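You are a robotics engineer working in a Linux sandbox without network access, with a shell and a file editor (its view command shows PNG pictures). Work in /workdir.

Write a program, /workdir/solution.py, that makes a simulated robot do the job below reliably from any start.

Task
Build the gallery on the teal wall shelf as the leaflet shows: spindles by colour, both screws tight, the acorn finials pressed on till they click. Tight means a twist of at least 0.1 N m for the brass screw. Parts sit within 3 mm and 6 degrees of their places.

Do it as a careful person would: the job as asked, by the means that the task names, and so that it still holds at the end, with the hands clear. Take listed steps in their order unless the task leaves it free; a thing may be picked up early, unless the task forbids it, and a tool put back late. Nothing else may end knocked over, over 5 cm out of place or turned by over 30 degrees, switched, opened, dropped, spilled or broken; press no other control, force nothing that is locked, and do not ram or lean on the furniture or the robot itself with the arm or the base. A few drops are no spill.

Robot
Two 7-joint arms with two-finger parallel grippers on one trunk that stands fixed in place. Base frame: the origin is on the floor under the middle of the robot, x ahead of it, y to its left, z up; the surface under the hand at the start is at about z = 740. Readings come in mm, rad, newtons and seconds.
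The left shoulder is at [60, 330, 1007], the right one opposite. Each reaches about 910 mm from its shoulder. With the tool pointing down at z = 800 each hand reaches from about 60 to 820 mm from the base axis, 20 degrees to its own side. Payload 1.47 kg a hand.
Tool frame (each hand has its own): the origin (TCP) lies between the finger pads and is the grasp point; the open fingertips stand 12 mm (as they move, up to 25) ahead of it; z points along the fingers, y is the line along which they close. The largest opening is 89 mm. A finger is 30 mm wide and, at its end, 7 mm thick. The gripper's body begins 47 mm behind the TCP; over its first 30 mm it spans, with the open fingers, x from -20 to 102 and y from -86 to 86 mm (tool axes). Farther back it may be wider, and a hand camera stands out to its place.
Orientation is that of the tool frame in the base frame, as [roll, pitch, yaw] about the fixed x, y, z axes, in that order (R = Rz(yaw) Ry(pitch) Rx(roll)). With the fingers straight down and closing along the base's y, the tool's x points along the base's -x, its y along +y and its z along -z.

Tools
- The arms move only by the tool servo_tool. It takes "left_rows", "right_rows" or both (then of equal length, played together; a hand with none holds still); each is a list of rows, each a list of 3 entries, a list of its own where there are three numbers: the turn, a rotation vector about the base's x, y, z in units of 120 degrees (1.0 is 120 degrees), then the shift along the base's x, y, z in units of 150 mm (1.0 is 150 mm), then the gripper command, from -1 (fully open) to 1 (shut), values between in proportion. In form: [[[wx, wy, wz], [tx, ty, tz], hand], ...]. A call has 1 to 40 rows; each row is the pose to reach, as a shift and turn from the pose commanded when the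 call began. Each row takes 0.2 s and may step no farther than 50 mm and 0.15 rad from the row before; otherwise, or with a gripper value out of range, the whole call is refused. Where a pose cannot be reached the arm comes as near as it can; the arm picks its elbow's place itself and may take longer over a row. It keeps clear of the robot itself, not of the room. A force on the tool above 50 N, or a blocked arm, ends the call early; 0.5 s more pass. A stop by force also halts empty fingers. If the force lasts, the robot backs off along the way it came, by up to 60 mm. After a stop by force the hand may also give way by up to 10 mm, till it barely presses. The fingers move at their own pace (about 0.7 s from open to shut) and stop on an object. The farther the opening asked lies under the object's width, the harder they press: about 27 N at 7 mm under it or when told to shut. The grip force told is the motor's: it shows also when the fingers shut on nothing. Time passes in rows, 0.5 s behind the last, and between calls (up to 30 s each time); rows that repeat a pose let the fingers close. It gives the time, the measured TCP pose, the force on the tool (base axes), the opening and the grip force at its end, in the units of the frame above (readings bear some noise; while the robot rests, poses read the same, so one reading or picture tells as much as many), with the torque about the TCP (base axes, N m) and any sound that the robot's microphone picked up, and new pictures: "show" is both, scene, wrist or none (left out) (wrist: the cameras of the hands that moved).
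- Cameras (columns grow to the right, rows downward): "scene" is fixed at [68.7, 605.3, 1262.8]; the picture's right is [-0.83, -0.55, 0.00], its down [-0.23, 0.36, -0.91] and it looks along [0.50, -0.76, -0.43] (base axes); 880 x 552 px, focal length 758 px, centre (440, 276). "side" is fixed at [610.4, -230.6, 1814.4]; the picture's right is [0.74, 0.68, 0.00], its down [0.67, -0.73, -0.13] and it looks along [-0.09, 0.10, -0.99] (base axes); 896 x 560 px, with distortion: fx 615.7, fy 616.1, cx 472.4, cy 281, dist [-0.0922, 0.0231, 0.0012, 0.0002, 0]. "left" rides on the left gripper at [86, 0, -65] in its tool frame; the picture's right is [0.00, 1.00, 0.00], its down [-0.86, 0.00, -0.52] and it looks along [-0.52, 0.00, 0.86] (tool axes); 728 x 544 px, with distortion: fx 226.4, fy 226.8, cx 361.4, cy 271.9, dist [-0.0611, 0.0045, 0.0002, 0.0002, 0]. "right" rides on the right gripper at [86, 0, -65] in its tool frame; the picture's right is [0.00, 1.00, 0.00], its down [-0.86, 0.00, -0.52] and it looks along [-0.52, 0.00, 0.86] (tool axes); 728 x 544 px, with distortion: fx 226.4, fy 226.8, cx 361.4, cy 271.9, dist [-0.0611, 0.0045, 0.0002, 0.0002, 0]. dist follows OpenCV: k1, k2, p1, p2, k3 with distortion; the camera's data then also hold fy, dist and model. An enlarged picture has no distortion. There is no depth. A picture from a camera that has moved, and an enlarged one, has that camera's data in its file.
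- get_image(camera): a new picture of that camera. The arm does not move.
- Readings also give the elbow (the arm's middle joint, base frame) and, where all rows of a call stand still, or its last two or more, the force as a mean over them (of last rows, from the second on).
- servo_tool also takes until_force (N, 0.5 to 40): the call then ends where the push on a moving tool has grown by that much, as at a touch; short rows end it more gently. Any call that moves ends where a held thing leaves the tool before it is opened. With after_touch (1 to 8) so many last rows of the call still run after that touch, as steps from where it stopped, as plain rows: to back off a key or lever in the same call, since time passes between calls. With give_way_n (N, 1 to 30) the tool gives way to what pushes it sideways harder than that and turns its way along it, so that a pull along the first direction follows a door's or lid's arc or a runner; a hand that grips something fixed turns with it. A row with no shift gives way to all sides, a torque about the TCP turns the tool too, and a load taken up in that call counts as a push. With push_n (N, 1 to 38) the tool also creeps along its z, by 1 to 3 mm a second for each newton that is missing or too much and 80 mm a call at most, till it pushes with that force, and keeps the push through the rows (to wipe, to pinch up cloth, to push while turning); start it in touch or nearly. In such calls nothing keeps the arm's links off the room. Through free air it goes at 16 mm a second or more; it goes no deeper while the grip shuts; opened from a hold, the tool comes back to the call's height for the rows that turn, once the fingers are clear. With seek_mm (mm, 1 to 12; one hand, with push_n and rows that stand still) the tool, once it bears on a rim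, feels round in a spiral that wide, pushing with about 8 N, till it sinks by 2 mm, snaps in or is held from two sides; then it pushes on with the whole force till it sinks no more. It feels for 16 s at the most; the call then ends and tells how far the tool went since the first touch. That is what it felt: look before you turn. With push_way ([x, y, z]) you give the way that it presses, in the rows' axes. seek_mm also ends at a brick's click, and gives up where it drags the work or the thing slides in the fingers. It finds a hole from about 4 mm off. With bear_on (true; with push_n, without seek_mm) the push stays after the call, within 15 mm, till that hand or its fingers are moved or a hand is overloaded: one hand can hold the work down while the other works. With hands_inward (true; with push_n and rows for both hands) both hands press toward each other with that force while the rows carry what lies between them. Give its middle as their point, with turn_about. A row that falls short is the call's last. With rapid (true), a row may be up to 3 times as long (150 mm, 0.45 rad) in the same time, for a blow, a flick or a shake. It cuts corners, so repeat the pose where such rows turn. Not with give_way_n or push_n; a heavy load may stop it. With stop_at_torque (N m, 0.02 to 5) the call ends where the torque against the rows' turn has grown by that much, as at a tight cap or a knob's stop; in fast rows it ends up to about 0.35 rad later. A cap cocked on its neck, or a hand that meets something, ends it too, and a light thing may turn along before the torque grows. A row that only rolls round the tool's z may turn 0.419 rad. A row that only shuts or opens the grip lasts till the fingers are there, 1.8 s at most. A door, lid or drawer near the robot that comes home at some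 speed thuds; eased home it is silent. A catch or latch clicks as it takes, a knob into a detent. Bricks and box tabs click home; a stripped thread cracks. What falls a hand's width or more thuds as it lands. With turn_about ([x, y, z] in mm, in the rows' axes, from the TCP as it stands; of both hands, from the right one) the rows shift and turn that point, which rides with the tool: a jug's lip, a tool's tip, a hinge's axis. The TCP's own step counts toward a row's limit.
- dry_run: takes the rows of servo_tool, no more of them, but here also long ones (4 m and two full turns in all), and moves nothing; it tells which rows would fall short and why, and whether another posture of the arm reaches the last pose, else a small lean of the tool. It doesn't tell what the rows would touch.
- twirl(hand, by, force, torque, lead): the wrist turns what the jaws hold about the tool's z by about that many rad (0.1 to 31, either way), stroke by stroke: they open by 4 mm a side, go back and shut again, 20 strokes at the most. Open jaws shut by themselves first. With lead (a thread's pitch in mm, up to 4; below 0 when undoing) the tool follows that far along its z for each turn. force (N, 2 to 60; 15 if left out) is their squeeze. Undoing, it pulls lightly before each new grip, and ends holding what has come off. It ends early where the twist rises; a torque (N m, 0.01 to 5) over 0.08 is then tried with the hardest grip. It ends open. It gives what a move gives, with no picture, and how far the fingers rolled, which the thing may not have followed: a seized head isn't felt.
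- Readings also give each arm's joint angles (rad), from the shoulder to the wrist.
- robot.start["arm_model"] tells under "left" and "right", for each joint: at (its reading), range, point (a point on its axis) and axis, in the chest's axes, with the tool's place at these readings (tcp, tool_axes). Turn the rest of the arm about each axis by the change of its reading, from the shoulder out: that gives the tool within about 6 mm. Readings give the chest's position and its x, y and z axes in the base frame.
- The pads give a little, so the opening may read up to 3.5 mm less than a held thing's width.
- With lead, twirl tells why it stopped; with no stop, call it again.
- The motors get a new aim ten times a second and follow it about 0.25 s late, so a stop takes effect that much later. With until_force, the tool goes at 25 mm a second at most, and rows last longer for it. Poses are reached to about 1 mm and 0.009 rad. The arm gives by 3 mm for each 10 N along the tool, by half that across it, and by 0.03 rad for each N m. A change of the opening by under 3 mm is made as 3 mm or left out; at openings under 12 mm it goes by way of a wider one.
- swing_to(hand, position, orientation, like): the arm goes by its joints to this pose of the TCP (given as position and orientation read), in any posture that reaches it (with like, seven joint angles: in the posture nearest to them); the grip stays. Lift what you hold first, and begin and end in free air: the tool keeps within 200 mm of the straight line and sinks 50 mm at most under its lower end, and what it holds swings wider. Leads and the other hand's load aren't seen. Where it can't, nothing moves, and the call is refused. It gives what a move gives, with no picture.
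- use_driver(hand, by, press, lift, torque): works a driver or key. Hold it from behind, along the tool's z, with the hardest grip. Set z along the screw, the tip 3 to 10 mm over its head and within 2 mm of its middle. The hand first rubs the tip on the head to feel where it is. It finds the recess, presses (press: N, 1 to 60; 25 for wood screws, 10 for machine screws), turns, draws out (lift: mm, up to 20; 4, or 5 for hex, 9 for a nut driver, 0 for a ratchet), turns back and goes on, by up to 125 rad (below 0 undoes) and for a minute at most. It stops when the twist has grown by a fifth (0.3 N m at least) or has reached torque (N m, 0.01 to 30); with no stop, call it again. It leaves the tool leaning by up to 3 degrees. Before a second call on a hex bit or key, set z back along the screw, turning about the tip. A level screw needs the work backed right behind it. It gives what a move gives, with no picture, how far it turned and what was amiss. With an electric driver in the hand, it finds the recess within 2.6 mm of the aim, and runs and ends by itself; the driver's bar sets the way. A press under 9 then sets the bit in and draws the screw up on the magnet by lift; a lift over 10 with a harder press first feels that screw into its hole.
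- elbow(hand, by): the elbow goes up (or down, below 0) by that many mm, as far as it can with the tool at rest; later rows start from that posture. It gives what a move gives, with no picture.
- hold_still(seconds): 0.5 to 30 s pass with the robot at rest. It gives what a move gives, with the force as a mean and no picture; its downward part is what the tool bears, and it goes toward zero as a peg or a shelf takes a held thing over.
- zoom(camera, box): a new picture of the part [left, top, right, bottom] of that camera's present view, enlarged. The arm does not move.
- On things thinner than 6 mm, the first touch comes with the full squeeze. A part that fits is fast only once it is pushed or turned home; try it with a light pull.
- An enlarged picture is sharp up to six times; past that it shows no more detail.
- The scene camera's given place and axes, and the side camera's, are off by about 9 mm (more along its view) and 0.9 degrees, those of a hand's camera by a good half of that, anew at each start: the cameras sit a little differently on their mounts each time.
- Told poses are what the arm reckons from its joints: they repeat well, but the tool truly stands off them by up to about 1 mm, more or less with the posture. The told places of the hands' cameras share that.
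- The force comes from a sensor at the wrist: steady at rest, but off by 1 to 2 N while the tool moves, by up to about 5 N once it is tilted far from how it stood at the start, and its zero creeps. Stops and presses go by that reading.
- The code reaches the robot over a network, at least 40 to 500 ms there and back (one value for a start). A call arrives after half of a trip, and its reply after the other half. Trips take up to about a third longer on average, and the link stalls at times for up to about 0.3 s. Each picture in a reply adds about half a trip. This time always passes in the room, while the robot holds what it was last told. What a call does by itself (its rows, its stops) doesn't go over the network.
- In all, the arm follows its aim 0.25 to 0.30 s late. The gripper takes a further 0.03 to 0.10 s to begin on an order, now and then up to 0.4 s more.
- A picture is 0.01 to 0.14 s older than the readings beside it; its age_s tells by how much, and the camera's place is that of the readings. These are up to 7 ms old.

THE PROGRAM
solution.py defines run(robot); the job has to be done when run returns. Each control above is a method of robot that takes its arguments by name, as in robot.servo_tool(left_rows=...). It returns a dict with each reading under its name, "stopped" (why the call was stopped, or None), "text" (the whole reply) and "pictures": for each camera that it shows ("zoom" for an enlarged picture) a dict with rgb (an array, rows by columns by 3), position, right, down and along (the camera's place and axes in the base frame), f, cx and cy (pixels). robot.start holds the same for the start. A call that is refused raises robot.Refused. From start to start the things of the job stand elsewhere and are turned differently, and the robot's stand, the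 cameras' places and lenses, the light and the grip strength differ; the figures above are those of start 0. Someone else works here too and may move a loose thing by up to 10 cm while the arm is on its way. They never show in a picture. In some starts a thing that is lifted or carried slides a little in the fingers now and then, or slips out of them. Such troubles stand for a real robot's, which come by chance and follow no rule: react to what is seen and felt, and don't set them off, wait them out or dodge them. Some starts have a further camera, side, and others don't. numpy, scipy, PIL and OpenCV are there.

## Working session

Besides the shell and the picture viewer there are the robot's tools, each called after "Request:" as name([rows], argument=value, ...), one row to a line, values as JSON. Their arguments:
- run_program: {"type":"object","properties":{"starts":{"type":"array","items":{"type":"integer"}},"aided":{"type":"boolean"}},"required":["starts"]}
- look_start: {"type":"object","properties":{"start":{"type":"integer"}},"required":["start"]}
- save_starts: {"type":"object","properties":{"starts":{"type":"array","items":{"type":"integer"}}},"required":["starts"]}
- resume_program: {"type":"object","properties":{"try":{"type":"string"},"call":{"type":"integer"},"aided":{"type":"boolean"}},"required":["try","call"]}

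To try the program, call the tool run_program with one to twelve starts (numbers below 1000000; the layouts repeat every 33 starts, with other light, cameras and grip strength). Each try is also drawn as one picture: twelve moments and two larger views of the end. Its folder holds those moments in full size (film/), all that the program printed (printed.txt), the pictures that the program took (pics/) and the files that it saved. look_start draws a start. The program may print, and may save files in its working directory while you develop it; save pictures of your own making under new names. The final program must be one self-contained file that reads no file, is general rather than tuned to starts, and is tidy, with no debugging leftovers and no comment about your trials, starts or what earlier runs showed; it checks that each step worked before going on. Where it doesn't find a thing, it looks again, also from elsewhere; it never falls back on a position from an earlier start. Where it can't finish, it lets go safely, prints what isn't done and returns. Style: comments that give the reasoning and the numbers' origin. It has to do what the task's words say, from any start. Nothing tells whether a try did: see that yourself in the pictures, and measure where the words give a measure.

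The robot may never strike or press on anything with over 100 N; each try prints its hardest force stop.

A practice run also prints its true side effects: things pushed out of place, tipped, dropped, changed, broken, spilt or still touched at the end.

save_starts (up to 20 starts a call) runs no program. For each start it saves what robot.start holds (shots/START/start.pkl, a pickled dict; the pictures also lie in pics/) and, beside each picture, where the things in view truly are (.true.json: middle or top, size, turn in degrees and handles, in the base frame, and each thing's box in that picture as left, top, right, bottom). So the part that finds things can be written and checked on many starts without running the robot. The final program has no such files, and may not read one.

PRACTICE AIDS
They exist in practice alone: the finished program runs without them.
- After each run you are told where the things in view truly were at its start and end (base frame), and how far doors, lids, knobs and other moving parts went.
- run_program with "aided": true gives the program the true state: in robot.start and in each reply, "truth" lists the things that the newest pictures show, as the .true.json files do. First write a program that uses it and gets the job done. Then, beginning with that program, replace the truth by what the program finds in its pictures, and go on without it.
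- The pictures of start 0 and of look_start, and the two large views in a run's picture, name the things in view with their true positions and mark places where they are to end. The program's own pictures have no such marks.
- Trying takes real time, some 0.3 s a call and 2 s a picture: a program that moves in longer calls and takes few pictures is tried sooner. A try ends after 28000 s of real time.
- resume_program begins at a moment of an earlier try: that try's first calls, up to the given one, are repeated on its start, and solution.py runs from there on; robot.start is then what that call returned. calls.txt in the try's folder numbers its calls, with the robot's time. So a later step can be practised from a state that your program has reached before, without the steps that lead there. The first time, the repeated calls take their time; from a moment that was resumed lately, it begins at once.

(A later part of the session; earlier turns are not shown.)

```bash
cd /workdir; cat src/j_run.py; cat src/g_plan.py
```

```text
# ---------------------------------------------------------------------------------------------
# The job
# ---------------------------------------------------------------------------------------------

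PATIENCE = 10  # rounds without progress before a chore is given up


def fetch(bench, seats, setbacks):
    """Brings one part to one of these seats."""
    try:
        with bench.holding(seats, setbacks) as errand:
            bench.insert(errand)
    except NoGrip:
        standing = [thing for thing in bench.world.loose(seats[0].kind) if thing.kind is FERRULES and abs(thing.pose[2, 2]) > 0.95]
        if not standing:
            raise
        tow(bench, standing[len(setbacks) % len(standing)], seats, setbacks)


def tow(bench, ferrule, seats, setbacks):
    """Slides a ferrule out from behind the backboard, with the screwdriver's tip in its bore."""
    slide, solids = plan_tow(bench.arms, ferrule, seats, bench.world), bench.world.solids(ferrule)
    hook = Seat(DRIVERS, frame(origin=ferrule.middle - 3 * UP), FERRULE_HEIGHT / 2 + 3, HOVER)
    log('TOW', ferrule.middle, slide)
    with bench.holding([hook], setbacks) as errand:
        arm = errand.arm
        arm.go_over(shifted(tool_for(hook.pose, DRIVER, errand.held, errand.place), hook.hover), errand.q_place, solids)
        for _ in range(2):
            view = arm.look(np.vstack([apply(arm.pose @ errand.held, [(0, 0, 0), (0, 0, 118)]), hook.rim + circle(25, 8)]))
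            errand.held = measure_driver(view, errand.held, BLADES, hook.rim)
            guesses = [(0, shifted(ferrule.pose, way)) for way in (0 * UP, *circle(4, 6))]
            share, pose = best_fit(FERRULE, guesses, view, (2, 2, 0.2, 0.005, 0.005, 0.01),
                                   solids + DRIVER.solids.moved(view.tool @ errand.held), tolerance=0.45, reach=2.5)
            log('ferrule', share, pose[:3, 3] - ferrule.pose[:3, 3])
            if share < 0.6:
                raise Trouble("the ferrule is not under the screwdriver")
            goal = tool_for(shifted(hook.pose, pose[:3, 3] - ferrule.pose[:3, 3]), DRIVER, errand.held, arm.aimed)
            arm.move(shifted(goal, hook.hover))
        arm.move(shifted(goal, (hook.entry + 3) * UP), 6)
        if feel_in(arm, shifted(goal, 3 * UP), 2.5, range(0, 60, 12)) > SEATED:
            raise Trouble("the screwdriver's tip does not go into the ferrule")
        start = arm.pose
        arm.line(shifted(start, slide), 6, until_force=6)
        ferrule.pose = shifted(pose, (arm.pose[:3, 3] - start[:3, 3]) * (1, 1, 0))
        log('towed', arm.pose[:3, 3] - start[:3, 3], arm.reply['stopped'])
        arm.rise(15, 3)
    bench.look_about(ferrule.middle, 200)


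def review(bench, seats, _):
    """Looks along the spindles once more before the rail shuts them in."""
    arm = bench.face(seats[len(seats) // 2])
    for seat in seats:
        bench.confirm(seat, arm)
        seat.checked = True


def use_driver(bench, seats, setbacks):
    with bench.holding([Seat(DRIVERS, frame(origin=seats[0].rim + UP), HEAD, HOVER - HEAD)], setbacks) as errand:
        for seat in seats:
            tighten(bench, errand, seat)
    bench.inspect(errand)


def return_driver(bench, seats, setbacks):
    """Takes the screwdriver up only to put it back, after it has slipped out or rolled away."""
    with bench.holding(seats, setbacks) as errand:
        pass
    bench.inspect(errand)


def press_home(bench, seats, _):
    """Presses on the tip of a finial that slid in the fingers before it clicked."""
    seat, solids = seats[0], bench.world.solids()
    tip = apply(seat.pose, FINIAL.high * UP)
    arm = bench.arm_for(tip)
    pose, q = over_screw(arm, tip)
    arm.set_grip(35)
    arm.go_over(shifted(pose, 20 * UP), q, solids)
    seen = bench.measure_seat(arm.look_at(seat.rim, 45), seat, seat.thing.solids.grown(0.5))
    pose, clicks = shifted(pose, seen[:3, 3] - seat.pose[:3, 3]), arm.clicks
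    arm.set_grip(0)
    arm.move(shifted(pose, 10 * UP))
    if arm.line(shifted(pose, -3 * UP), 2, until_force=4):
        arm.press(FINIAL_PRESS + 4)
    log('pressed', arm.pose[:3, 3] - pose[:3, 3], arm.value('wrist_force'), arm.reply.get('heard'))
    seat.fast = arm.clicks > clicks
    arm.rise(20)
    arm.set_grip(35)
    if not seat.fast:
        bench.confirm(seat, arm)
        raise Trouble("a finial does not click")


def chores(bench):
    """What is still to do, in its order: the words for it, the function that does it, and the seats concerned."""
    if not bench.steps:
        return [("find the shelf and the parts", lambda bench, _, setbacks: bench.get_ready(setbacks), [None])]
    posts, ferrules, spindles, rail, screws, finials = bench.steps
    home, drivers = bench.homes.get(DRIVERS), bench.world.loose(DRIVERS)
    astray = home is not None and all(furthest_move(DRIVER, home, driver.pose) > 35 for driver in drivers)

    def empty(seats):
        return [seat for seat in seats if seat.thing is None]

    return [chore for chore in (
        ("put in the posts", fetch, empty(posts)),
        ("put in the ferrules", fetch, empty(ferrules)),
        ("put in the spindles", fetch, empty(spindles)),
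        ("check the spindles", review, [seat for seat in spindles if not seat.checked]),
        ("put on the rail", fetch, empty(rail)),
        ("put in the screws", fetch, empty(screws)),
        ("run the screws down", run_down, [seat for seat in screws if seat.entry != SHANK]),
        ("tighten the screws with the screwdriver", use_driver, [seat for seat in screws if not seat.fast]),
        ("put the screwdriver back", return_driver, [Seat(DRIVERS, home)] if astray else []),
        ("put on the finials", fetch, empty(finials)),
        ("press the finials till they click", press_home, [seat for seat in finials if not seat.fast])) if chore[2]]


def build(bench):
    """Does the first open chore over and over. A setback can reopen an earlier one, which then comes first."""
    setbacks, rounds, least, given_up = [], 0, None, []
    while to_do := [chore for chore in chores(bench) if chore[1] not in given_up]:
        left = bool(not bench.steps), sum(len(seats) for _, _, seats in to_do)
        if least is None or left < least:
            setbacks, rounds, least = [], 0, left
        _, do, seats = to_do[0]
        if rounds == PATIENCE:
            if do not in (use_driver, return_driver):  # finger-tight is about the twist asked for
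                return
            given_up, least = given_up + [do], None
            continue
        rounds += 1
        checkpoint(bench)
        try:
            if bench.shelf_in_doubt:
                bench.shelf_in_doubt = False
                bench.follow_shelf()
            do(bench, seats, setbacks)
        except (Trouble, ValueError) as trouble:  # a fit to a picture that shows nothing can fail by its numbers
            log('TROUBLE', trouble, last_error(trouble))
            print(f"Setback: {trouble}")
            setbacks.append(bench.focus)
            for arm in bench.arms:
                arm.aim = arm.told_pose


def run(robot):
    bench = Bench(robot)
    try:
        build(bench)
    finally:
        checkpoint(bench)
        for arm in bench.arms:
            with contextlib.suppress(Trouble):
                arm.park(bench.world.solids() if bench.steps else unknown_ground())
        left = [words for words, _, _ in chores(bench)]
        print("Not done: " + "; ".join(left) + "." if left else "The gallery is built.")


# ---------------------------------------------------------------------------------------------
# Choosing hand and grip
# ---------------------------------------------------------------------------------------------

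class Hold:
    """A grip across a part's axis: `width` lies between the pads along the stretch `zone` of that axis.

    `faces` lists in degrees the turns about the axis that give the same grip; a turned part has any.
    `leans` lists the angles between the fingers and the axis, if only some will do, and `depth` says
    how far within the pads' edges the axis has to get.
    """

    def __init__(self, width, zone, faces=None, price=0.0, leans=None, depth=2.5):
        self.width, self.zone, self.price, self.only_leans, self.depth = width, zone, price, leans, depth
        self.faces = None if faces is None else np.array(faces) * DEG

    def leans(self, pose):
        """The leans that are worth trying on a part at this pose; one of them has the fingers straight down."""
        plumb = round(angle_between(pose[:3, 2], UP) / DEG)
        return np.unique(self.only_leans or (-30, -15, 0, 15, 30, 45, 60, 68, 75, 90, 105, plumb)) * DEG

    def bases(self, shape, pose):
        """The frames from which `grips` count, one for each way round that the part can be taken."""
        level = np.arctan2(pose[2, 1], pose[2, 0] + 1e-3)
        step = 15 if abs(pose[2, 2]) > 0.9 else 7.5  # on a lying part only a few are of use
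        spins = level + np.arange(0, 360, step) * DEG if self.faces is None else self.faces
        return [pose @ frame(rz(spin)) for spin in spins]

    def squared(self, shape, held):
        """The part's pose in the tool frame once the pads have centred it and laid it flat against them."""
        centre = apply(held, np.mean(self.zone) * UP)
        across = unit(held[1, :3] * (1, 1, 0)) if self.faces is None else np.round(held[1, :3])
        across = held[:3, :3] @ across
        held = turned(held, unit(np.cross(across, EY)) * angle_between(across, EY), centre)
        return shifted(held, -centre[1] * EY)

    @functools.lru_cache(None)
    def grips(self, lean):
        """The costs and tool poses of the grips with the fingers at this lean to the axis, cheapest first."""
        axes, tip = tool_axes(0, lean), finger_tip(self.width)
        across, along = (v.ravel() for v in np.meshgrid(np.arange(-18, 18.1, 1.5), np.arange(-8, 24.1, 0.75)))
        poses = np.tile(frame(axes), (len(across), 1, 1))
        poses[:, :3, 3] = np.mean(self.zone) * UP - np.stack([across, 0 * across, tip - along], 1) @ axes.T
        x, _, z = ((np.linspace(*self.zone, 12)[:, None] * UP - poses[:, None, :3, 3]) @ axes).T
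        depth = np.minimum(FINGER_HALF_WIDTH - np.abs(x), np.minimum(tip - z, z - tip + PAD_LENGTH))
        # The part should lie well inside the pads, but not so deep that the hand is in its way.
        costs = self.price + 3 * (1 - np.clip(depth / 5, 0, 1).mean(0)) + 0.015 * np.abs(across) + 0.01 * np.abs(along - 14)
        firm = np.flatnonzero(((depth > 2).mean(0) > 0.1) & (depth.max(0) > self.depth))
        firm = firm[costs[firm].argsort()]
        return costs[firm], poses[firm]


class EndHold(Hold):
    """A grip on both ends of a lying part, for where a wall leaves no room at its side."""

    def bases(self, shape, pose):
        yaws = azimuth(pose[:3, 2]) + np.array([0.5, -0.5]) * np.pi
        return [frame(rz(yaw), apply(pose, shape.middle)) for yaw in yaws if abs(pose[2, 2]) < 0.2]

    def squared(self, shape, held):
        return shifted(held, -apply(held, shape.middle)[1] * EY)


# The first hold of each part is the one in which it is built in; the others only serve to move it.
HOLDS = {
    POST: [Hold(22, (58, 85), faces=(0, 90, 180, 270)), Hold(22, (20, 80), faces=(0, 90, 180, 270))],
    FERRULE: [Hold(22, (0, FERRULE_HEIGHT)), EndHold(FERRULE_HEIGHT, (-4, 8), price=2)],
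    SPINDLE: [Hold(18, (44, 52))],
    RAIL: [Hold(24, (0, RAIL_HEIGHT), faces=(90, 270), leans=(30, 38))],  # only so does the camera see an end
    SCREW: [Hold(10.8, (SHANK, 26)), EndHold(SCREW_LENGTH, (0, 1.5), price=2)],
    FINIAL: [Hold(21.2, (0, 8.7)), EndHold(29, (-3, 0), price=1)],
    DRIVER: [Hold(33, (145, 165), leans=(68, 75), depth=8)]}  # the palm must not hide its tip
# The tilts in degrees at which each can be put down. A ferrule let go at under 57 tips onto its face.
LAID_DOWN = {POST: [90], FERRULE: [0, 35, 90], SPINDLE: [90], RAIL: [0], SCREW: [83], FINIAL: [0, 95], DRIVER: []}
SLACK = 4.0  # a side, when the fingers let go


class Seat:
    """A part's place. `entry` is how far over its end position its foot meets the rim; a bare spot has none."""

    def __init__(self, kind, pose, entry=0.0, gap=16.0):
        self.kind, self.pose, self.entry = kind, pose, entry
        self.hover = (entry + gap) * UP  # from where the camera sees foot and rim apart
        # The screw heads and spindle tops that finials and rail go over are narrower than the grip.
        self.floor = apply(pose, kind.shape.points)[:, 2].min() + entry * (kind not in (FINIALS, RAILS))
        self.thing = None
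        self.fast = False  # whether its screw is tight or its finial has clicked
        self.checked = False  # whether its part was still seen in place once its neighbours were in

    @property
    def rim(self):
        return self.pose[:3, 3] + self.entry * UP

    def has(self, pose):
        """Whether a part at this pose is in place. The task allows 3 mm and 6 degrees; one that is
        too high by nearly that much is caught on the rim."""
        if pose is None:
            return False
        shift = apply(pose, self.kind.shape.middle) - apply(self.pose, self.kind.shape.middle)
        return shift[2] < 1.8 and np.linalg.norm(shift) < 3 and angle_between(pose[:3, 2], UP) < 5 * DEG


class Errand:
    """One part's way: the hand, the tool's poses and postures at both ends, and the opening to come with."""

    def __init__(self, arm, thing, hold, cost, pick, place):
        self.arm, self.thing, self.hold, self.cost = arm, thing, hold, cost
        self.pick, self.q_pick, self.opening = pick
        self.seat, self.place, self.q_place = place
        self.held = None  # the part's pose in the tool frame, while the hand has it
        self.measured = False  # whether that has been seen, and not just reckoned


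def widened(solids, margin):
    """Grown sideways only, since the fingers have to come close to what a thing rests on."""
    level = np.sqrt(1 - np.minimum(solids.poses[:, 2, :3] ** 2, 1))
    return Solids(solids.poses, solids.halves + margin * level, solids.drums)


def ways_to_hold(arm, hold, shape, poses, lean, skew, near=None):
    """The bases of the part at these poses that the arm reaches, each with its cost and its pose's index."""
    found = []
    for index, pose in enumerate(poses):
        for base in hold.bases(shape, pose):
            tool = base @ hold.grips(lean)[1][0]
            # The fingers must close nearly level and not point up, and the camera must not be slung under them.
            if abs(tool[2, 1]) < skew and tool[2, 2] < 0.3 and tool[2, 0] > -0.72:
                tilt = np.arctan2(tool[2, 0], -tool[2, 2])
                cost = arm.posture(tool, near, pull=0.06)[1] + max(0.5 * tilt, -1.2 * tilt) + 4 * abs(tool[2, 1])
                found.append((cost, base, index))
    return sorted((way for way in found if way[0] < np.inf), key=lambda way: way[0])


def reachable(arm, pose, solids):
    """A posture for the pose from which the hand can also go straight up, or None."""
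    q, _ = arm.posture(pose)
    if q is not None and arm.link_room(q, solids) > 0 and arm.follow(pose, shifted(pose, 60 * UP), q) is not None:
        return q
    return None


def first_clear(poses, opening, solids):
    """The index of the first pose at which the hand has room, or None."""
    points, gaps = hand_points(opening)
    solids, left = solids.near(apply(poses[0], (20, 0, -90)), 220), np.arange(len(poses))
    while len(left):
        room = solids.distance(apply(poses[left[0]], points)) - gaps
        worst = room.argmin()
        if room[worst] > 0.8:
            return left[0]
        # The same point of the hand rules out most of the other poses at little cost.
        left = left[solids.distance(poses[left, :3, :3] @ points[worst] + poses[left, :3, 3]) - gaps[worst] > 0.81]
    return None


def hidden_share(arm, tool, points, solids):
    """How many of the points the solids or the palm hide from the camera while the hand is at this pose."""
    hidden = (solids + PALM.grown(4).moved(tool)).hide(points[solids.distance(points) > 0], arm.eye_pose(tool)[:3, 3])
    return hidden.sum() / max(len(hidden), 1)


def best_pick(arm, thing, width, costs, grips, ways, solids):
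    """The cheapest grip that has room: its cost, the grip, and the tool's pose, posture and opening."""
    best = np.inf, None, None
    for crowding, gap, margin in ((0, 6, 5), (0.7, 4, 2.5), (2, 2.5, 1), (5, 1.7, -0.3)):
        around = widened(solids, margin) + thing.solids
        for base_cost, base, _ in ways:
            within = base_cost + crowding + costs < best[0]
            i = first_clear(base @ grips[within], width + 2 * gap, around) if within.any() else None
            q = None if i is None else reachable(arm, base @ grips[i], solids)
            if q is not None:
                pose = base @ grips[i]
                cost = base_cost + crowding + costs[i] + 2 * hidden_share(arm, shifted(pose, 25 * UP), thing.core, solids)
                best = min(best, (cost, grips[i], (pose, q, width + 2 * gap)), key=lambda option: option[0])
    return best


def best_place(arm, seats, width, grip, ways, solids):
    """The cheapest way to bring that grip to one of the seats: its cost, and the seat, pose and posture."""
    best = np.inf, None
    for crowding, margin in ((0, 5), (0.7, 2)):
        around = widened(solids, margin)
        for base_cost, base, index in ways:
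            seat, pose = seats[index], base @ grip
            if base_cost + crowding < best[0] and hand_room(pose, width + 2 * SLACK, around) > 0.8:
                q, shape = reachable(arm, pose, solids), seat.kind.shape
                tool, part = shifted(pose, seat.hover), shifted(seat.pose, seat.hover)
                rim = seat.rim + UP + np.vstack([circle(4, 12), circle(11, 12)])
                blind = hidden_share(arm, tool, rim, solids + shape.solids.moved(part)) * (shape is not RAIL)
                cost = base_cost + crowding + 3 * hidden_share(arm, tool, apply(part, shape.core), solids) + 8 * blind ** 3
                if q is not None and cost < best[0]:
                    best = cost, (seat, pose, q)
    return best


def plan_errand(arms, thing, holds, seats, solids):
    """The cheapest way to take the thing to one of the seats in one grip, or None."""
    shape, options, best = thing.shape, [], None
    poses = [thing.pose] + [thing.pose @ frame(ry(np.pi), FERRULE_HEIGHT * UP)] * (shape is FERRULE)  # either end up
    for arm, hold, lean in [(arm, hold, lean) for arm in arms for hold in holds for lean in hold.leans(thing.pose)]:
        picks = ways_to_hold(arm, hold, shape, poses, lean, 0.3, arm.joints)
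        places = ways_to_hold(arm, hold, shape, [seat.pose for seat in seats], lean, 0.1) if picks else []
        if places:
            costs, grips = hold.grips(lean)
            _, base, index = places[0]
            high = fingertip_height(base @ grips, hold.width) > seats[index].floor + 1.3
            if high.any():
                options.append((picks[0][0] + costs[high][0] + places[0][0], arm, hold, costs[high], grips[high], picks, places))
    for least, arm, hold, costs, grips, picks, places in sorted(options, key=lambda option: option[0]):
        if best is not None and least > best.cost:
            break
        pick_cost, grip, pick = best_pick(arm, thing, hold.width, costs, grips, picks, solids)
        if pick is not None:
            place_cost, place = best_place(arm, seats, hold.width, grip, places, solids)
            if place is not None and (best is None or pick_cost + place_cost < best.cost):
                best = Errand(arm, thing, hold, pick_cost + place_cost, pick, place)
    return best


def spare_seats(world, thing):
    """Poses on a free spot of the board, near the robot, where the thing can be put down and taken anew."""
    grid = np.stack(np.meshgrid(np.arange(-125, 126, 25), np.arange(-350, 351, 25), [BOARD_THICKNESS]), -1)
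    spots = apply(world.board, grid.reshape(-1, 3))
    solids = world.solids(thing)
    room = solids.distances(spots + 8 * UP)[solids.poses[:, 2, 3] > world.board_top].min(0) - thing.shape.radius
    spot = spots[(np.linalg.norm(spots[:, :2] - (480, 0), axis=1) / 100 + np.maximum(50 - room, 0) / 8).argmin()]
    return [[Seat(thing.kind, thing.kind.resting(tilt * DEG, yaw, spot))
             for yaw in (np.arange(12) * 30 * DEG if tilt > 0 or thing.shape is RAIL else [0])]
            for tilt in LAID_DOWN[thing.shape]]


def plan(takers, thing, seats, world, arms):
    """An errand for one of the takers: to a seat or, if no good grip serves at both ends, to a spare spot."""
    solids, holds = world.solids(thing), HOLDS[thing.shape]
    direct = plan_errand(takers, thing, holds[:1], seats, solids)
    if direct is not None and (direct.cost < 6.5 or thing.set_aside):
        return direct
    found = [direct]
    for spots in spare_seats(world, thing):
        while errand := plan_errand(takers, thing, holds, spots, solids):
            rest = errand.seat.pose
            errand.cost += 2.5 + 4 * (thing.shape is FERRULE) * (1 - rest[2, 2])  # on its side it may roll
            found.append(errand)
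            if thing.shape is FERRULE and rest[2, 2] > 0.5:
                rest = thing.kind.resting(0, 0, np.r_[rest[:2, 3], world.board_top])
            if not seats or plan_errand(arms, Thing(thing.kind, rest), holds[:1], seats, solids):
                break
            errand.cost += 5  # from there it would have to be set aside once more
            spots.remove(errand.seat)
    return min(filter(None, found), key=lambda errand: errand.cost, default=None)


def plan_tow(arms, ferrule, seats, world):
    """The shortest straight slide that brings a standing ferrule to where a hand can take it."""
    solids, on_board = world.solids(ferrule), ferrule.middle[2] > world.board_top + FERRULE_HEIGHT / 4
    for length, way in itertools.product(range(40, 221, 20), circle(1, 36)):
        swept = ferrule.middle + np.arange(10, length + 1, 5)[:, None, None] * way + circle(11, 12)
        stays_level = not on_board or world.beyond_board(ferrule.middle + length * way) < -8
        if stays_level and solids.distance(swept.reshape(-1, 3)).min() > 2:
            short_of_it = Thing(FERRULES, shifted(ferrule.pose, (length - 15) * way))
            if plan_errand(arms, short_of_it, HOLDS[FERRULE][:1], seats, solids):
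                return length * way
    raise Trouble("a ferrule stands where no hand gets at it")


def leaflet_steps(shelf):
    """The seats in the leaflet's order; within one step the order is free."""
    row, ends = PITCH * np.arange(-2, 3), (-POST_Y, POST_Y)
    post_top = POST_LENGTH - TENON
    rail_top = post_top + RAIL_HEIGHT

    def seats(kinds, ys, z, entry):
        return [Seat(kind, shelf @ frame(origin=(0, y, z)), entry) for kind, y in zip(itertools.cycle(kinds), ys)]

    return [seats([POSTS], ends, -TENON, TENON),
            seats([FERRULES], row, -RECESS, RECESS),
            seats([BLUE, ORANGE, YELLOW, ORANGE], row, FERRULE_HEIGHT - RECESS - SPINDLE_PIN, SPINDLE_PIN),
            seats([RAILS], [0], post_top, 7),
            seats([SCREWS], ends, post_top - THREAD_START, RAIL_HEIGHT + THREAD_START),
            seats([FINIALS], ends, rail_top, SCREW_LENGTH - SHANK)]
```

```bash
cd /workdir; cat src/d_arm.py
```

```text
# ---------------------------------------------------------------------------------------------
# The arms
# ---------------------------------------------------------------------------------------------

# The links with all joints at 0 and the joints' ranges, from robot.start["arm_model"].
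UPPER_ARM, FOREARM, WRIST = np.array([[52.5, 0, 293.0], [-77.5, 0, 342.5], [-76.0, 0, 246.8]])
JOINT_LOW = np.array([-3.054, -2.024, -3.054, -0.052, -3.054, -1.658, -3.054])
JOINT_HIGH = np.array([3.054, 2.059, 3.054, 3.159, 3.054, 3.106, 3.054])
STRETCHED = np.arctan2(52.5, 293.0) + np.arctan2(77.5, 342.5)  # the elbow joint with the arm straight
FULL_OPENING = 88.8
TRUNK = box((-200, 130), (-270, 270), (0, 1100))
LEVER = 400.0  # a shift by this much weighs like a turn by one radian


class Mount:
    """One hand's calibration: its camera's error, the arm's against the other arm, and the colour gains."""

    def __init__(self, gains):
        self.correction, self.offset, self.gains = np.eye(4), np.zeros(3), gains


_hand_points = {}


def hand_points(opening):
    """Points all over the hand (tool frame), and the gap that each is to keep from other things.

    The finger plates must work right down on a surface, so they are modelled closely, round corners
    and all; the rest is known less well and keeps more room.
    """
    key = round(opening)
    if key not in _hand_points:
        plates, links = finger_solids(opening)
        fine = plates.skin(4.1)
        corner = np.array([FINGER_HALF_WIDTH, finger_tip(opening)]) - FINGER_CORNER
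        beyond = np.stack([np.abs(fine[:, 0]), fine[:, 2]], 1) - corner
        sharp = (beyond > 0).all(1)
        fine[sharp, 0] -= 0.3 * FINGER_CORNER * np.sign(fine[sharp, 0])
        fine[sharp, 2] -= 0.3 * FINGER_CORNER
        groups = [(fine, 0.0), (links.skin(8), 2.0), (HAND_BODY.skin(14), 5.0)]
        _hand_points[key] = (np.concatenate([g for g, _ in groups]),
                             np.concatenate([np.full(len(g), gap) for g, gap in groups]))
    return _hand_points[key]


def hand_room(pose, opening, solids):
    """How much room the hand has at this pose, beyond the gaps it should keep."""
    points, gaps = hand_points(opening)
    near = solids.near(apply(pose, (20, 0, -90)), 190)
    return float((near.distance(apply(pose, points)) - gaps).min())


class Arm:
    """One arm: its kinematics, its moves and its camera. Poses are in the frame common to both arms."""

    def __init__(self, robot, name):
        self.robot, self.name = robot, name
        self.side = 1 if name == "left" else -1
        self.shoulder = np.array(robot.start["arm_model"][name]["point"][0]) + robot.start["chest position"]
        self.lens = robot.start["pictures"][name]
        self.mount = Mount(white_balance(self.lens["rgb"]))
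        self.reading = self.reply = robot.start
        self.aim = self.told_pose  # the pose last commanded, from which servo rows count
        self.grip = FULL_OPENING  # the opening last commanded
        self.load = np.zeros((0, 3))  # points of what the hand holds, in the tool frame
        self.camera = inverse(self.told_pose) @ camera_pose(self.lens)
        self.clicks = 0  # how many have been heard during this arm's moves

    # ----- readings

    def value(self, what):
        return np.array(self.reading[f"{self.name}_{what}"], float)

    @property
    def told_pose(self):
        return frame(Rotation.from_euler("xyz", self.value("orientation")).as_matrix(), self.value("position"))

    @property
    def pose(self):
        return shifted(self.told_pose, self.mount.offset)

    @property
    def joints(self):
        return self.value("joint angles")

    @property
    def opening(self):
        return float(self.value("gripper_width"))

    # ----- kinematics

    def forward(self, q):
        """The tool's pose at these joint angles, and the places of elbow and wrist."""
        s = -self.side
        upper = rz(s * q[0]) @ ry(q[1]) @ rz(s * q[2])
        fore = upper @ ry(q[3])
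        last = fore @ rz(s * q[4]) @ ry(q[5])
        elbow = self.shoulder + self.mount.offset + upper @ UPPER_ARM
        wrist = elbow + fore @ FOREARM
        return frame(last @ rz(s * q[6] + np.pi), wrist + last @ WRIST), elbow, wrist

    def jacobian(self, q):
        """The tool's pose, and for each joint (columns) the tool's shift in levers and its turn."""
        pose, elbow, wrist = self.forward(q)
        links = itertools.accumulate((ry(a) if i % 2 else rz(-self.side * a) for i, a in enumerate(q)), np.matmul)
        axes = np.array([link[:, 1] if i % 2 else -self.side * link[:, 2] for i, link in enumerate(links)])
        points = np.repeat([self.shoulder + self.mount.offset, elbow, wrist, pose[:3, 3]], (3, 1, 2, 1), 0)
        return pose, np.vstack([np.cross(axes, pose[:3, 3] - points).T / LEVER, axes.T])

    def postures(self, pose):
        """Joint angles that reach the pose, in closed form for each of many angles of the last joint."""
        s = -self.side
        q7 = np.linspace(JOINT_LOW[6], JOINT_HIGH[6], 120)
        last = pose[:3, :3] @ rz(-np.pi - s * q7)
        reach = pose[:3, 3] - last @ WRIST - self.shoulder - self.mount.offset
        a, b = np.linalg.norm(UPPER_ARM), np.linalg.norm(FOREARM)
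        bend = ((reach ** 2).sum(1) - a * a - b * b) / (2 * a * b)
        q4 = np.arccos(np.clip(bend, -1, 1)) + STRETCHED
        seen = ry(-q4) @ UPPER_ARM + FOREARM  # shoulder to wrist, in the forearm's frame
        # The forearm lies square to joint 6, at a known angle to the line from shoulder to wrist.
        hinge = last[:, :, 1]
        flat = reach - hinge * (reach * hinge).sum(1, keepdims=True)
        cos = seen[:, 2] / np.linalg.norm(flat, axis=1)
        ok = (np.abs(bend) < 1) & (np.abs(cos) < 1)
        q4, q7, last, reach, seen, hinge, flat, cos = (v[ok] for v in (q4, q7, last, reach, seen, hinge, flat, cos))
        found = []
        for swivel in (1, -1):
            z = unit(flat) * cos[:, None] + swivel * np.cross(hinge, unit(flat)) * np.sqrt(1 - cos ** 2)[:, None]
            x = (reach - seen[:, 2:] * z) / seen[:, :1]
            fore = np.stack([x, np.cross(z, x), z], -1)
            upper, wrist = fore @ ry(-q4), fore.transpose(0, 2, 1) @ last
            q5, q6 = np.arctan2(-wrist[:, 0, 1], wrist[:, 1, 1]), np.arctan2(-wrist[:, 2, 0], wrist[:, 2, 2])
            for lean in (1, -1):
                q1 = np.arctan2(lean * upper[:, 1, 2], lean * upper[:, 0, 2])
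                q2 = lean * np.arccos(np.clip(upper[:, 2, 2], -1, 1))
                q3 = np.arctan2(lean * upper[:, 2, 1], -lean * upper[:, 2, 0])
                found.append(np.stack([s * q1, q2, s * q3, q4, s * q5, q6, q7], 1))
        found = np.concatenate(found)
        return found[((found > JOINT_LOW + 0.06) & (found < JOINT_HIGH - 0.06)).all(1)]

    @staticmethod
    def strain(q):
        """How awkward postures are: elbow swung out or low, arm stretched or folded, joints near their ends."""
        q = np.atleast_2d(q)
        ends = np.maximum(0.35 - np.minimum(q - JOINT_LOW, JOINT_HIGH - q), 0).sum(1)
        return (0.6 * np.abs(q[:, 2]) + 0.25 * np.abs(q[:, 4]) + 0.5 * np.maximum(np.abs(q[:, 0]) - 1.0, 0) + 6 * ends
                + 4 * np.maximum(STRETCHED + 0.5 - q[:, 3], 0) + 0.5 * np.maximum(1.9 - q[:, 3], 0)
                + 3 * np.maximum(-0.5 - q[:, 5], 0))

    def posture(self, pose, near=None, pull=0.15):
        """The easiest posture for the pose and its cost; `pull` is the price of a radian away from `near`."""
        q = self.postures(pose)
        if not len(q):
            return None, np.inf
        cost = self.strain(q)
        if near is not None:
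            cost = cost + pull * np.linalg.norm(q - near, axis=1)
        return q[cost.argmin()], float(cost.min())

    def link_room(self, q, solids):
        """Room about the forearm and wrist (50 mm in radius), also from the hand's own camera."""
        pose, elbow, wrist = self.forward(q)
        share = np.linspace(0, 1, 9)[:, None]
        forearm = elbow + share * (wrist - elbow)
        points = np.vstack([forearm, wrist + share[::2] * (apply(pose, (0, 0, -230)) - wrist)])
        to_camera = np.linalg.norm(forearm - apply(pose, (94, 0, -79)), axis=1).min() - 75
        return min(float(solids.distance(points).min()) - 55, to_camera)

    # ----- moves

    def call(self, control, **arguments):
        try:
            self.reply = getattr(self.robot, control)(**arguments)
        except self.robot.Refused as refusal:
            raise Refusal(f"{control} was refused: {refusal}") from None
        self.reading = {**self.reading, **self.reply}
        self.clicks += any(sound in str(self.reply.get("heard")) for sound in ("snap", "click"))
        if len(self.load) and self.opening < 4:  # no part is that thin
            self.load, self.aim = np.zeros((0, 3)), self.told_pose
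            raise Trouble(f"a part has slipped out of the {self.name} hand")
        return self.reply

    def servo(self, poses, **options):
        """Leads the tool through the poses, one a row; tells whether something ended the call early."""
        rows = []
        for pose in poses:
            told = shifted(pose, -self.mount.offset)
            rows.append([(turn_between(self.aim, told) / (120 * DEG)).tolist(),
                         ((told[:3, 3] - self.aim[:3, 3]) / 150).tolist(), 1 - 2 * self.grip / FULL_OPENING])
        stopped = self.call("servo_tool", **{f"{self.name}_rows": rows}, **options)["stopped"]
        self.aim = self.told_pose if stopped or "push_n" in options else told
        return bool(stopped)

    @property
    def aimed(self):
        return shifted(self.aim, self.mount.offset)

    def line(self, goal, step=35.0, **options):
        """A straight move with `step` mm a row; tells whether it was ended early."""
        start = self.aimed
        count = np.ceil(max(np.linalg.norm(goal[:3, 3] - start[:3, 3]) / step,
                            np.linalg.norm(turn_between(start, goal)) / 0.13, 1))
        count = int(min(count, 40))
        return self.servo([blend(start, goal, (i + 1) / count) for i in range(count)], **options)

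    def move(self, goal, step=35.0, **options):
        """A straight move that has to arrive."""
        for _ in range(2):
            if self.line(goal, step, **options):
                break
            if np.linalg.norm(self.pose[:3, 3] - goal[:3, 3]) + 100 * np.linalg.norm(turn_between(self.pose, goal)) < 4:
                return
            self.aim = self.told_pose
        raise Trouble(f"the {self.name} hand did not arrive: {self.reply['stopped'] or 'out of reach'}")

    def rise(self, height, step=15.0):
        self.move(shifted(self.aimed, height * UP), step)

    def press(self, force):
        """Bears down with that force for three seconds, and eases off; the arm gives too much to press by distance."""
        for rows, push in ((15, force), (10, 4)):
            self.servo([self.aimed] * rows, push_n=push, push_way=[0, 0, -1])

        self.grip = float(np.clip(opening, 0, FULL_OPENING))
        self.servo([self.aimed])

    def swing(self, q, splits=3):
        """A move by the joints. The robot turns down some long ones, which then go in halves."""
        told = shifted(self.forward(q)[0], -self.mount.offset)
        try:
            self.call("swing_to", hand=self.name, position=told[:3, 3].tolist(), like=q.tolist(),
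                      orientation=Rotation.from_matrix(told[:3, :3]).as_euler("xyz").tolist())
        except Refusal:
            if not splits:
                raise
            self.swing((self.joints + q) / 2, splits - 1)
            return self.swing(q, splits - 1)
        self.aim = self.told_pose if self.reply["stopped"] else told
        if self.reply["stopped"]:
            raise Trouble(f"the {self.name} arm was stopped: {self.reply['stopped']}")

    def go_over(self, pose, q, solids, **options):
        """Travels to a pose that lies a little above the one for which posture q was planned."""
        q = self.posture(pose, q, pull=2)[0]
        if q is None:
            raise Trouble(f"the {self.name} hand cannot get there")
        self.travel(pose, q, solids, **options)

    def room(self, pose, solids):
        """The room of the hand and of its load at this pose."""
        opening, solids = self.opening if len(self.load) else self.grip, solids + TRUNK
        return min(hand_room(pose, opening, solids), float(solids.distance(apply(pose, self.load)).min(initial=1e4)))

    def line_is_clear(self, start, goal, solids, margin):
        """Whether a straight move keeps the margin, or at least the room that its tighter end has."""
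        count = int(max(np.linalg.norm(goal[:3, 3] - start[:3, 3]) / 12,
                        np.linalg.norm(turn_between(start, goal)) / 0.1)) + 2
        rooms = [self.room(blend(start, goal, share), solids) for share in np.linspace(0, 1, count)]
        return min(rooms) >= min(margin, rooms[0] - 0.5, rooms[-1] - 0.5)

    def trace(self, start, goal, q):
        """The postures along a straight move from posture q, or None if the arm cannot make it.

        The robot leads the tool with the least motion of the joints, and so does this.
        """
        count = int(max(np.linalg.norm(goal[:3, 3] - start[:3, 3]) / 30,
                        np.linalg.norm(turn_between(start, goal)) / 0.15)) + 2
        path = [q]
        for share in np.linspace(0, 1, count)[1:]:
            target = blend(start, goal, share)
            for _ in range(8):
                pose, jacobian = self.jacobian(q)
                error = np.r_[(target[:3, 3] - pose[:3, 3]) / LEVER, turn_between(pose, target)]
                if np.linalg.norm(error) < 0.002:
                    break
                q = q + jacobian.T @ np.linalg.solve(jacobian @ jacobian.T + 3e-4 * np.eye(6), error)
                q = np.clip(q, JOINT_LOW + 0.04, JOINT_HIGH - 0.04)
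            else:
                return None
            if np.abs(q - path[-1]).max() > 0.7:  # too near a singular posture
                return None
            path.append(q)
        return path

    def follow(self, start, goal, q):
        path = self.trace(start, goal, q)
        return None if path is None else path[-1]

    def raised(self, pose, q, level):
        """The pose lifted to that level or as near as a straight move gets, drawn in as far as reach demands."""
        inward = unit((self.shoulder - pose[:3, 3]) * (1, 1, 0))
        for lift, draw in itertools.product(np.arange(level - pose[2, 3], 0, -30), (0, 20, 45, 80)):
            high = shifted(pose, lift * UP + draw * inward)
            q_high = self.follow(pose, high, q)
            if q_high is not None and (q_high[3] > STRETCHED + 0.25 or draw == 80):
                return high, q_high
        return pose, q

    def swings(self, q_start, q_end):
        """Postures along a joint move, so close that swing_to's own limits leave each leg as it is."""
        path = np.array([self.forward(q)[0][:3, 3] for q in np.linspace(q_start, q_end, 9)])
        bulge = np.linalg.norm(path - np.linspace(path[0], path[-1], 9), axis=1).max()
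        if bulge < 120 and path[:, 2].min() > min(path[0, 2], path[-1, 2]) - 30:
            return [q_end]
        middle = (q_start + q_end) / 2
        return self.swings(q_start, middle) + self.swings(middle, q_end)

    def detours(self, q_start, q_end):
        """Easy postures high over the way between two others, the least roundabout first."""
        a, b = (self.forward(q)[0][:3, 3] for q in (q_start, q_end))
        found = []
        for share, yaw in itertools.product((0, 0.5, 1), np.arange(8) * 45 * DEG):
            place = np.r_[(0.7 * (a + share * (b - a)) + 0.3 * (self.shoulder + 350 * EX))[:2], 1020]
            found.append(self.posture(frame(tool_axes(yaw), place), (q_start + q_end) / 2, pull=0.5)[0])
        return sorted((q for q in found if q is not None),
                      key=lambda q: np.linalg.norm(q - q_start) + np.linalg.norm(q - q_end))

    def travel(self, goal, q_goal, solids, margin=14.0, insist=False):
        """Goes to a pose in free air by the lowest way: up, across in a line or by the joints, and down.

        A line may end in another posture than the one given, if that is about as easy and none insists.
        """
        def line_serves(a, b, q, q_wanted):
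            path = self.trace(a, b, q)
            if path is None or np.abs(np.diff(path, axis=0)).max() > 0.4:
                return False
            easy = not insist and self.strain(path[-1])[0] < self.strain(q_wanted)[0] + 0.5
            return ((easy or np.abs(path[-1] - q_wanted).max() < 0.25)
                    and all(self.link_room(q, solids) > 0 for q in path[1:]) and self.line_is_clear(a, b, solids, margin))

        def swing_serves(a, b):
            return all(self.room(self.forward(q)[0], solids) > margin and self.link_room(q, solids) > 0
                       for q in np.linspace(a, b, int(np.abs(b - a).max() / 0.05) + 3))

        def ways():
            """Each way's high start and high end, and the postures to swing through between them."""
            ends = []
            for level in min(start[2, 3], goal[2, 3]) + np.array([0, 25, 50, 80, 110, 150, 200, 260]):
                (up, q_up), (over, q_over) = self.raised(start, q_start, level), self.raised(goal, q_goal, level)
                if (min(self.room(up, solids), self.room(over, solids)) >= margin
                        and self.line_is_clear(start, up, solids, 4) and self.line_is_clear(over, goal, solids, 4)):
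                    ends.append((up, q_up, over, q_over))
                    if line_serves(up, over, q_up, q_over):
                        yield up, over, []
                    if swing_serves(q_up, q_over):
                        yield up, over, self.swings(q_up, q_over)
            for up, q_up, over, q_over in ends[::-2]:
                for via in self.detours(q_up, q_over):
                    if swing_serves(q_up, via) and swing_serves(via, q_over):
                        yield up, over, self.swings(q_up, via) + self.swings(via, q_over)
            raise Trouble(f"no free way for the {self.name} hand")

        start, q_start = self.aimed, self.joints
        if np.linalg.norm(goal[:3, 3] - start[:3, 3]) < 200 and line_serves(start, goal, q_start, q_goal):
            return self.move(goal)
        up, over, postures = next(ways())
        if up is not start:
            self.move(up)
        for q in postures:
            self.swing(q)
        if not postures:
            self.move(over)
        if over is not goal:
            self.move(goal)

    # ----- the camera

    def eye_pose(self, pose):
        return pose @ self.camera @ self.mount.correction

    def look(self, points):
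        """An enlarged picture that takes in these points, as far as the camera's field allows.

        The camera's place is reckoned from the tool's, which is read once the arm has settled. The
        place told with the picture has an offset of its own, which would not turn with the hand.
        """
        self.call("hold_still", seconds=0.5)
        local = apply(inverse(self.eye_pose(self.pose)), points)
        flat = np.clip(local[:, :2] / np.maximum(local[:, 2:], 1), -1.8, 1.8)
        square = (flat ** 2).sum(1, keepdims=True)
        k1, k2 = self.lens["dist"][:2] if self.lens.get("dist") is not None else (0, 0)
        pixels = flat * (1 + k1 * square + k2 * square ** 2) * self.lens["f"] + (self.lens["cx"], self.lens["cy"])
        size = np.array(self.lens["rgb"].shape[1::-1], float)
        low, high = np.clip(pixels.min(0), 0, size), np.clip(pixels.max(0), 0, size)
        half = size / 2 * np.clip(1.1 * ((high - low) / size).max(), 1 / 6, 1)  # six times is the last sharp step
        middle = np.clip((low + high) / 2, half, size - half)
        reply = self.call("zoom", camera=self.name, box=np.r_[middle - half, middle + half].tolist())
        return View(reply["pictures"]["zoom"], self)

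    def look_at(self, centre, radius):
        return self.look(centre + radius * np.vstack([self.eye_pose(self.pose)[:3, :2].T * s for s in (1, -1)]))

    def lookout(self, eye, target, solids, yaws=np.arange(24) * 15 * DEG, near=None):
        """The easiest pose, and posture, that has the camera at `eye` and the target clear of the fingers."""
        options = []
        for yaw, off_axis in itertools.product(yaws, (12 * DEG, 0.0, 24 * DEG)):
            # The fingers come into the picture 10 degrees below its middle, so the target goes above that.
            along = unit(target - eye)
            right = unit(np.cross(along, -(rz(yaw) @ EX)) * -1)
            camera = frame(np.stack([right, np.cross(along, right), along], 1) @ turn(-off_axis * EX), eye)
            pose = camera @ inverse(self.camera @ self.mount.correction)
            q, cost = self.posture(pose, self.joints if near is None else near, pull=0.35)
            if q is not None:
                options.append((cost + 2 * abs(off_axis - 12 * DEG), pose, q))
        for _, pose, q in sorted(options, key=lambda option: option[0]):
            if self.room(pose, solids) > 15 and self.link_room(q, solids) > 0:
                return pose, q
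        return None, None

    def look_from_above(self, target, height, solids, **options):
        """Brings the camera over the target, or as nearly so as the arm can."""
        inward = unit((self.shoulder - target) * (1, 1, 0))
        for lean, rise in itertools.product((0, 0.15, 0.3, 0.5), (1, 1.3)):
            pose, q = self.lookout(target + rise * height * (UP + lean * inward), target, solids, **options)
            if pose is not None:
                return self.travel(pose, q, solids)
        raise Trouble(f"the {self.name} camera cannot get over that place")

    def park(self, solids):
        """Out to its own side, clear of the other arm and of the work."""
        pose = frame(tool_axes(self.side * 60 * DEG), self.shoulder + (230, self.side * 290, 20))
        if np.linalg.norm(self.pose[:3, 3] - pose[:3, 3]) > 30:
            self.travel(pose, self.posture(pose)[0], solids)
```

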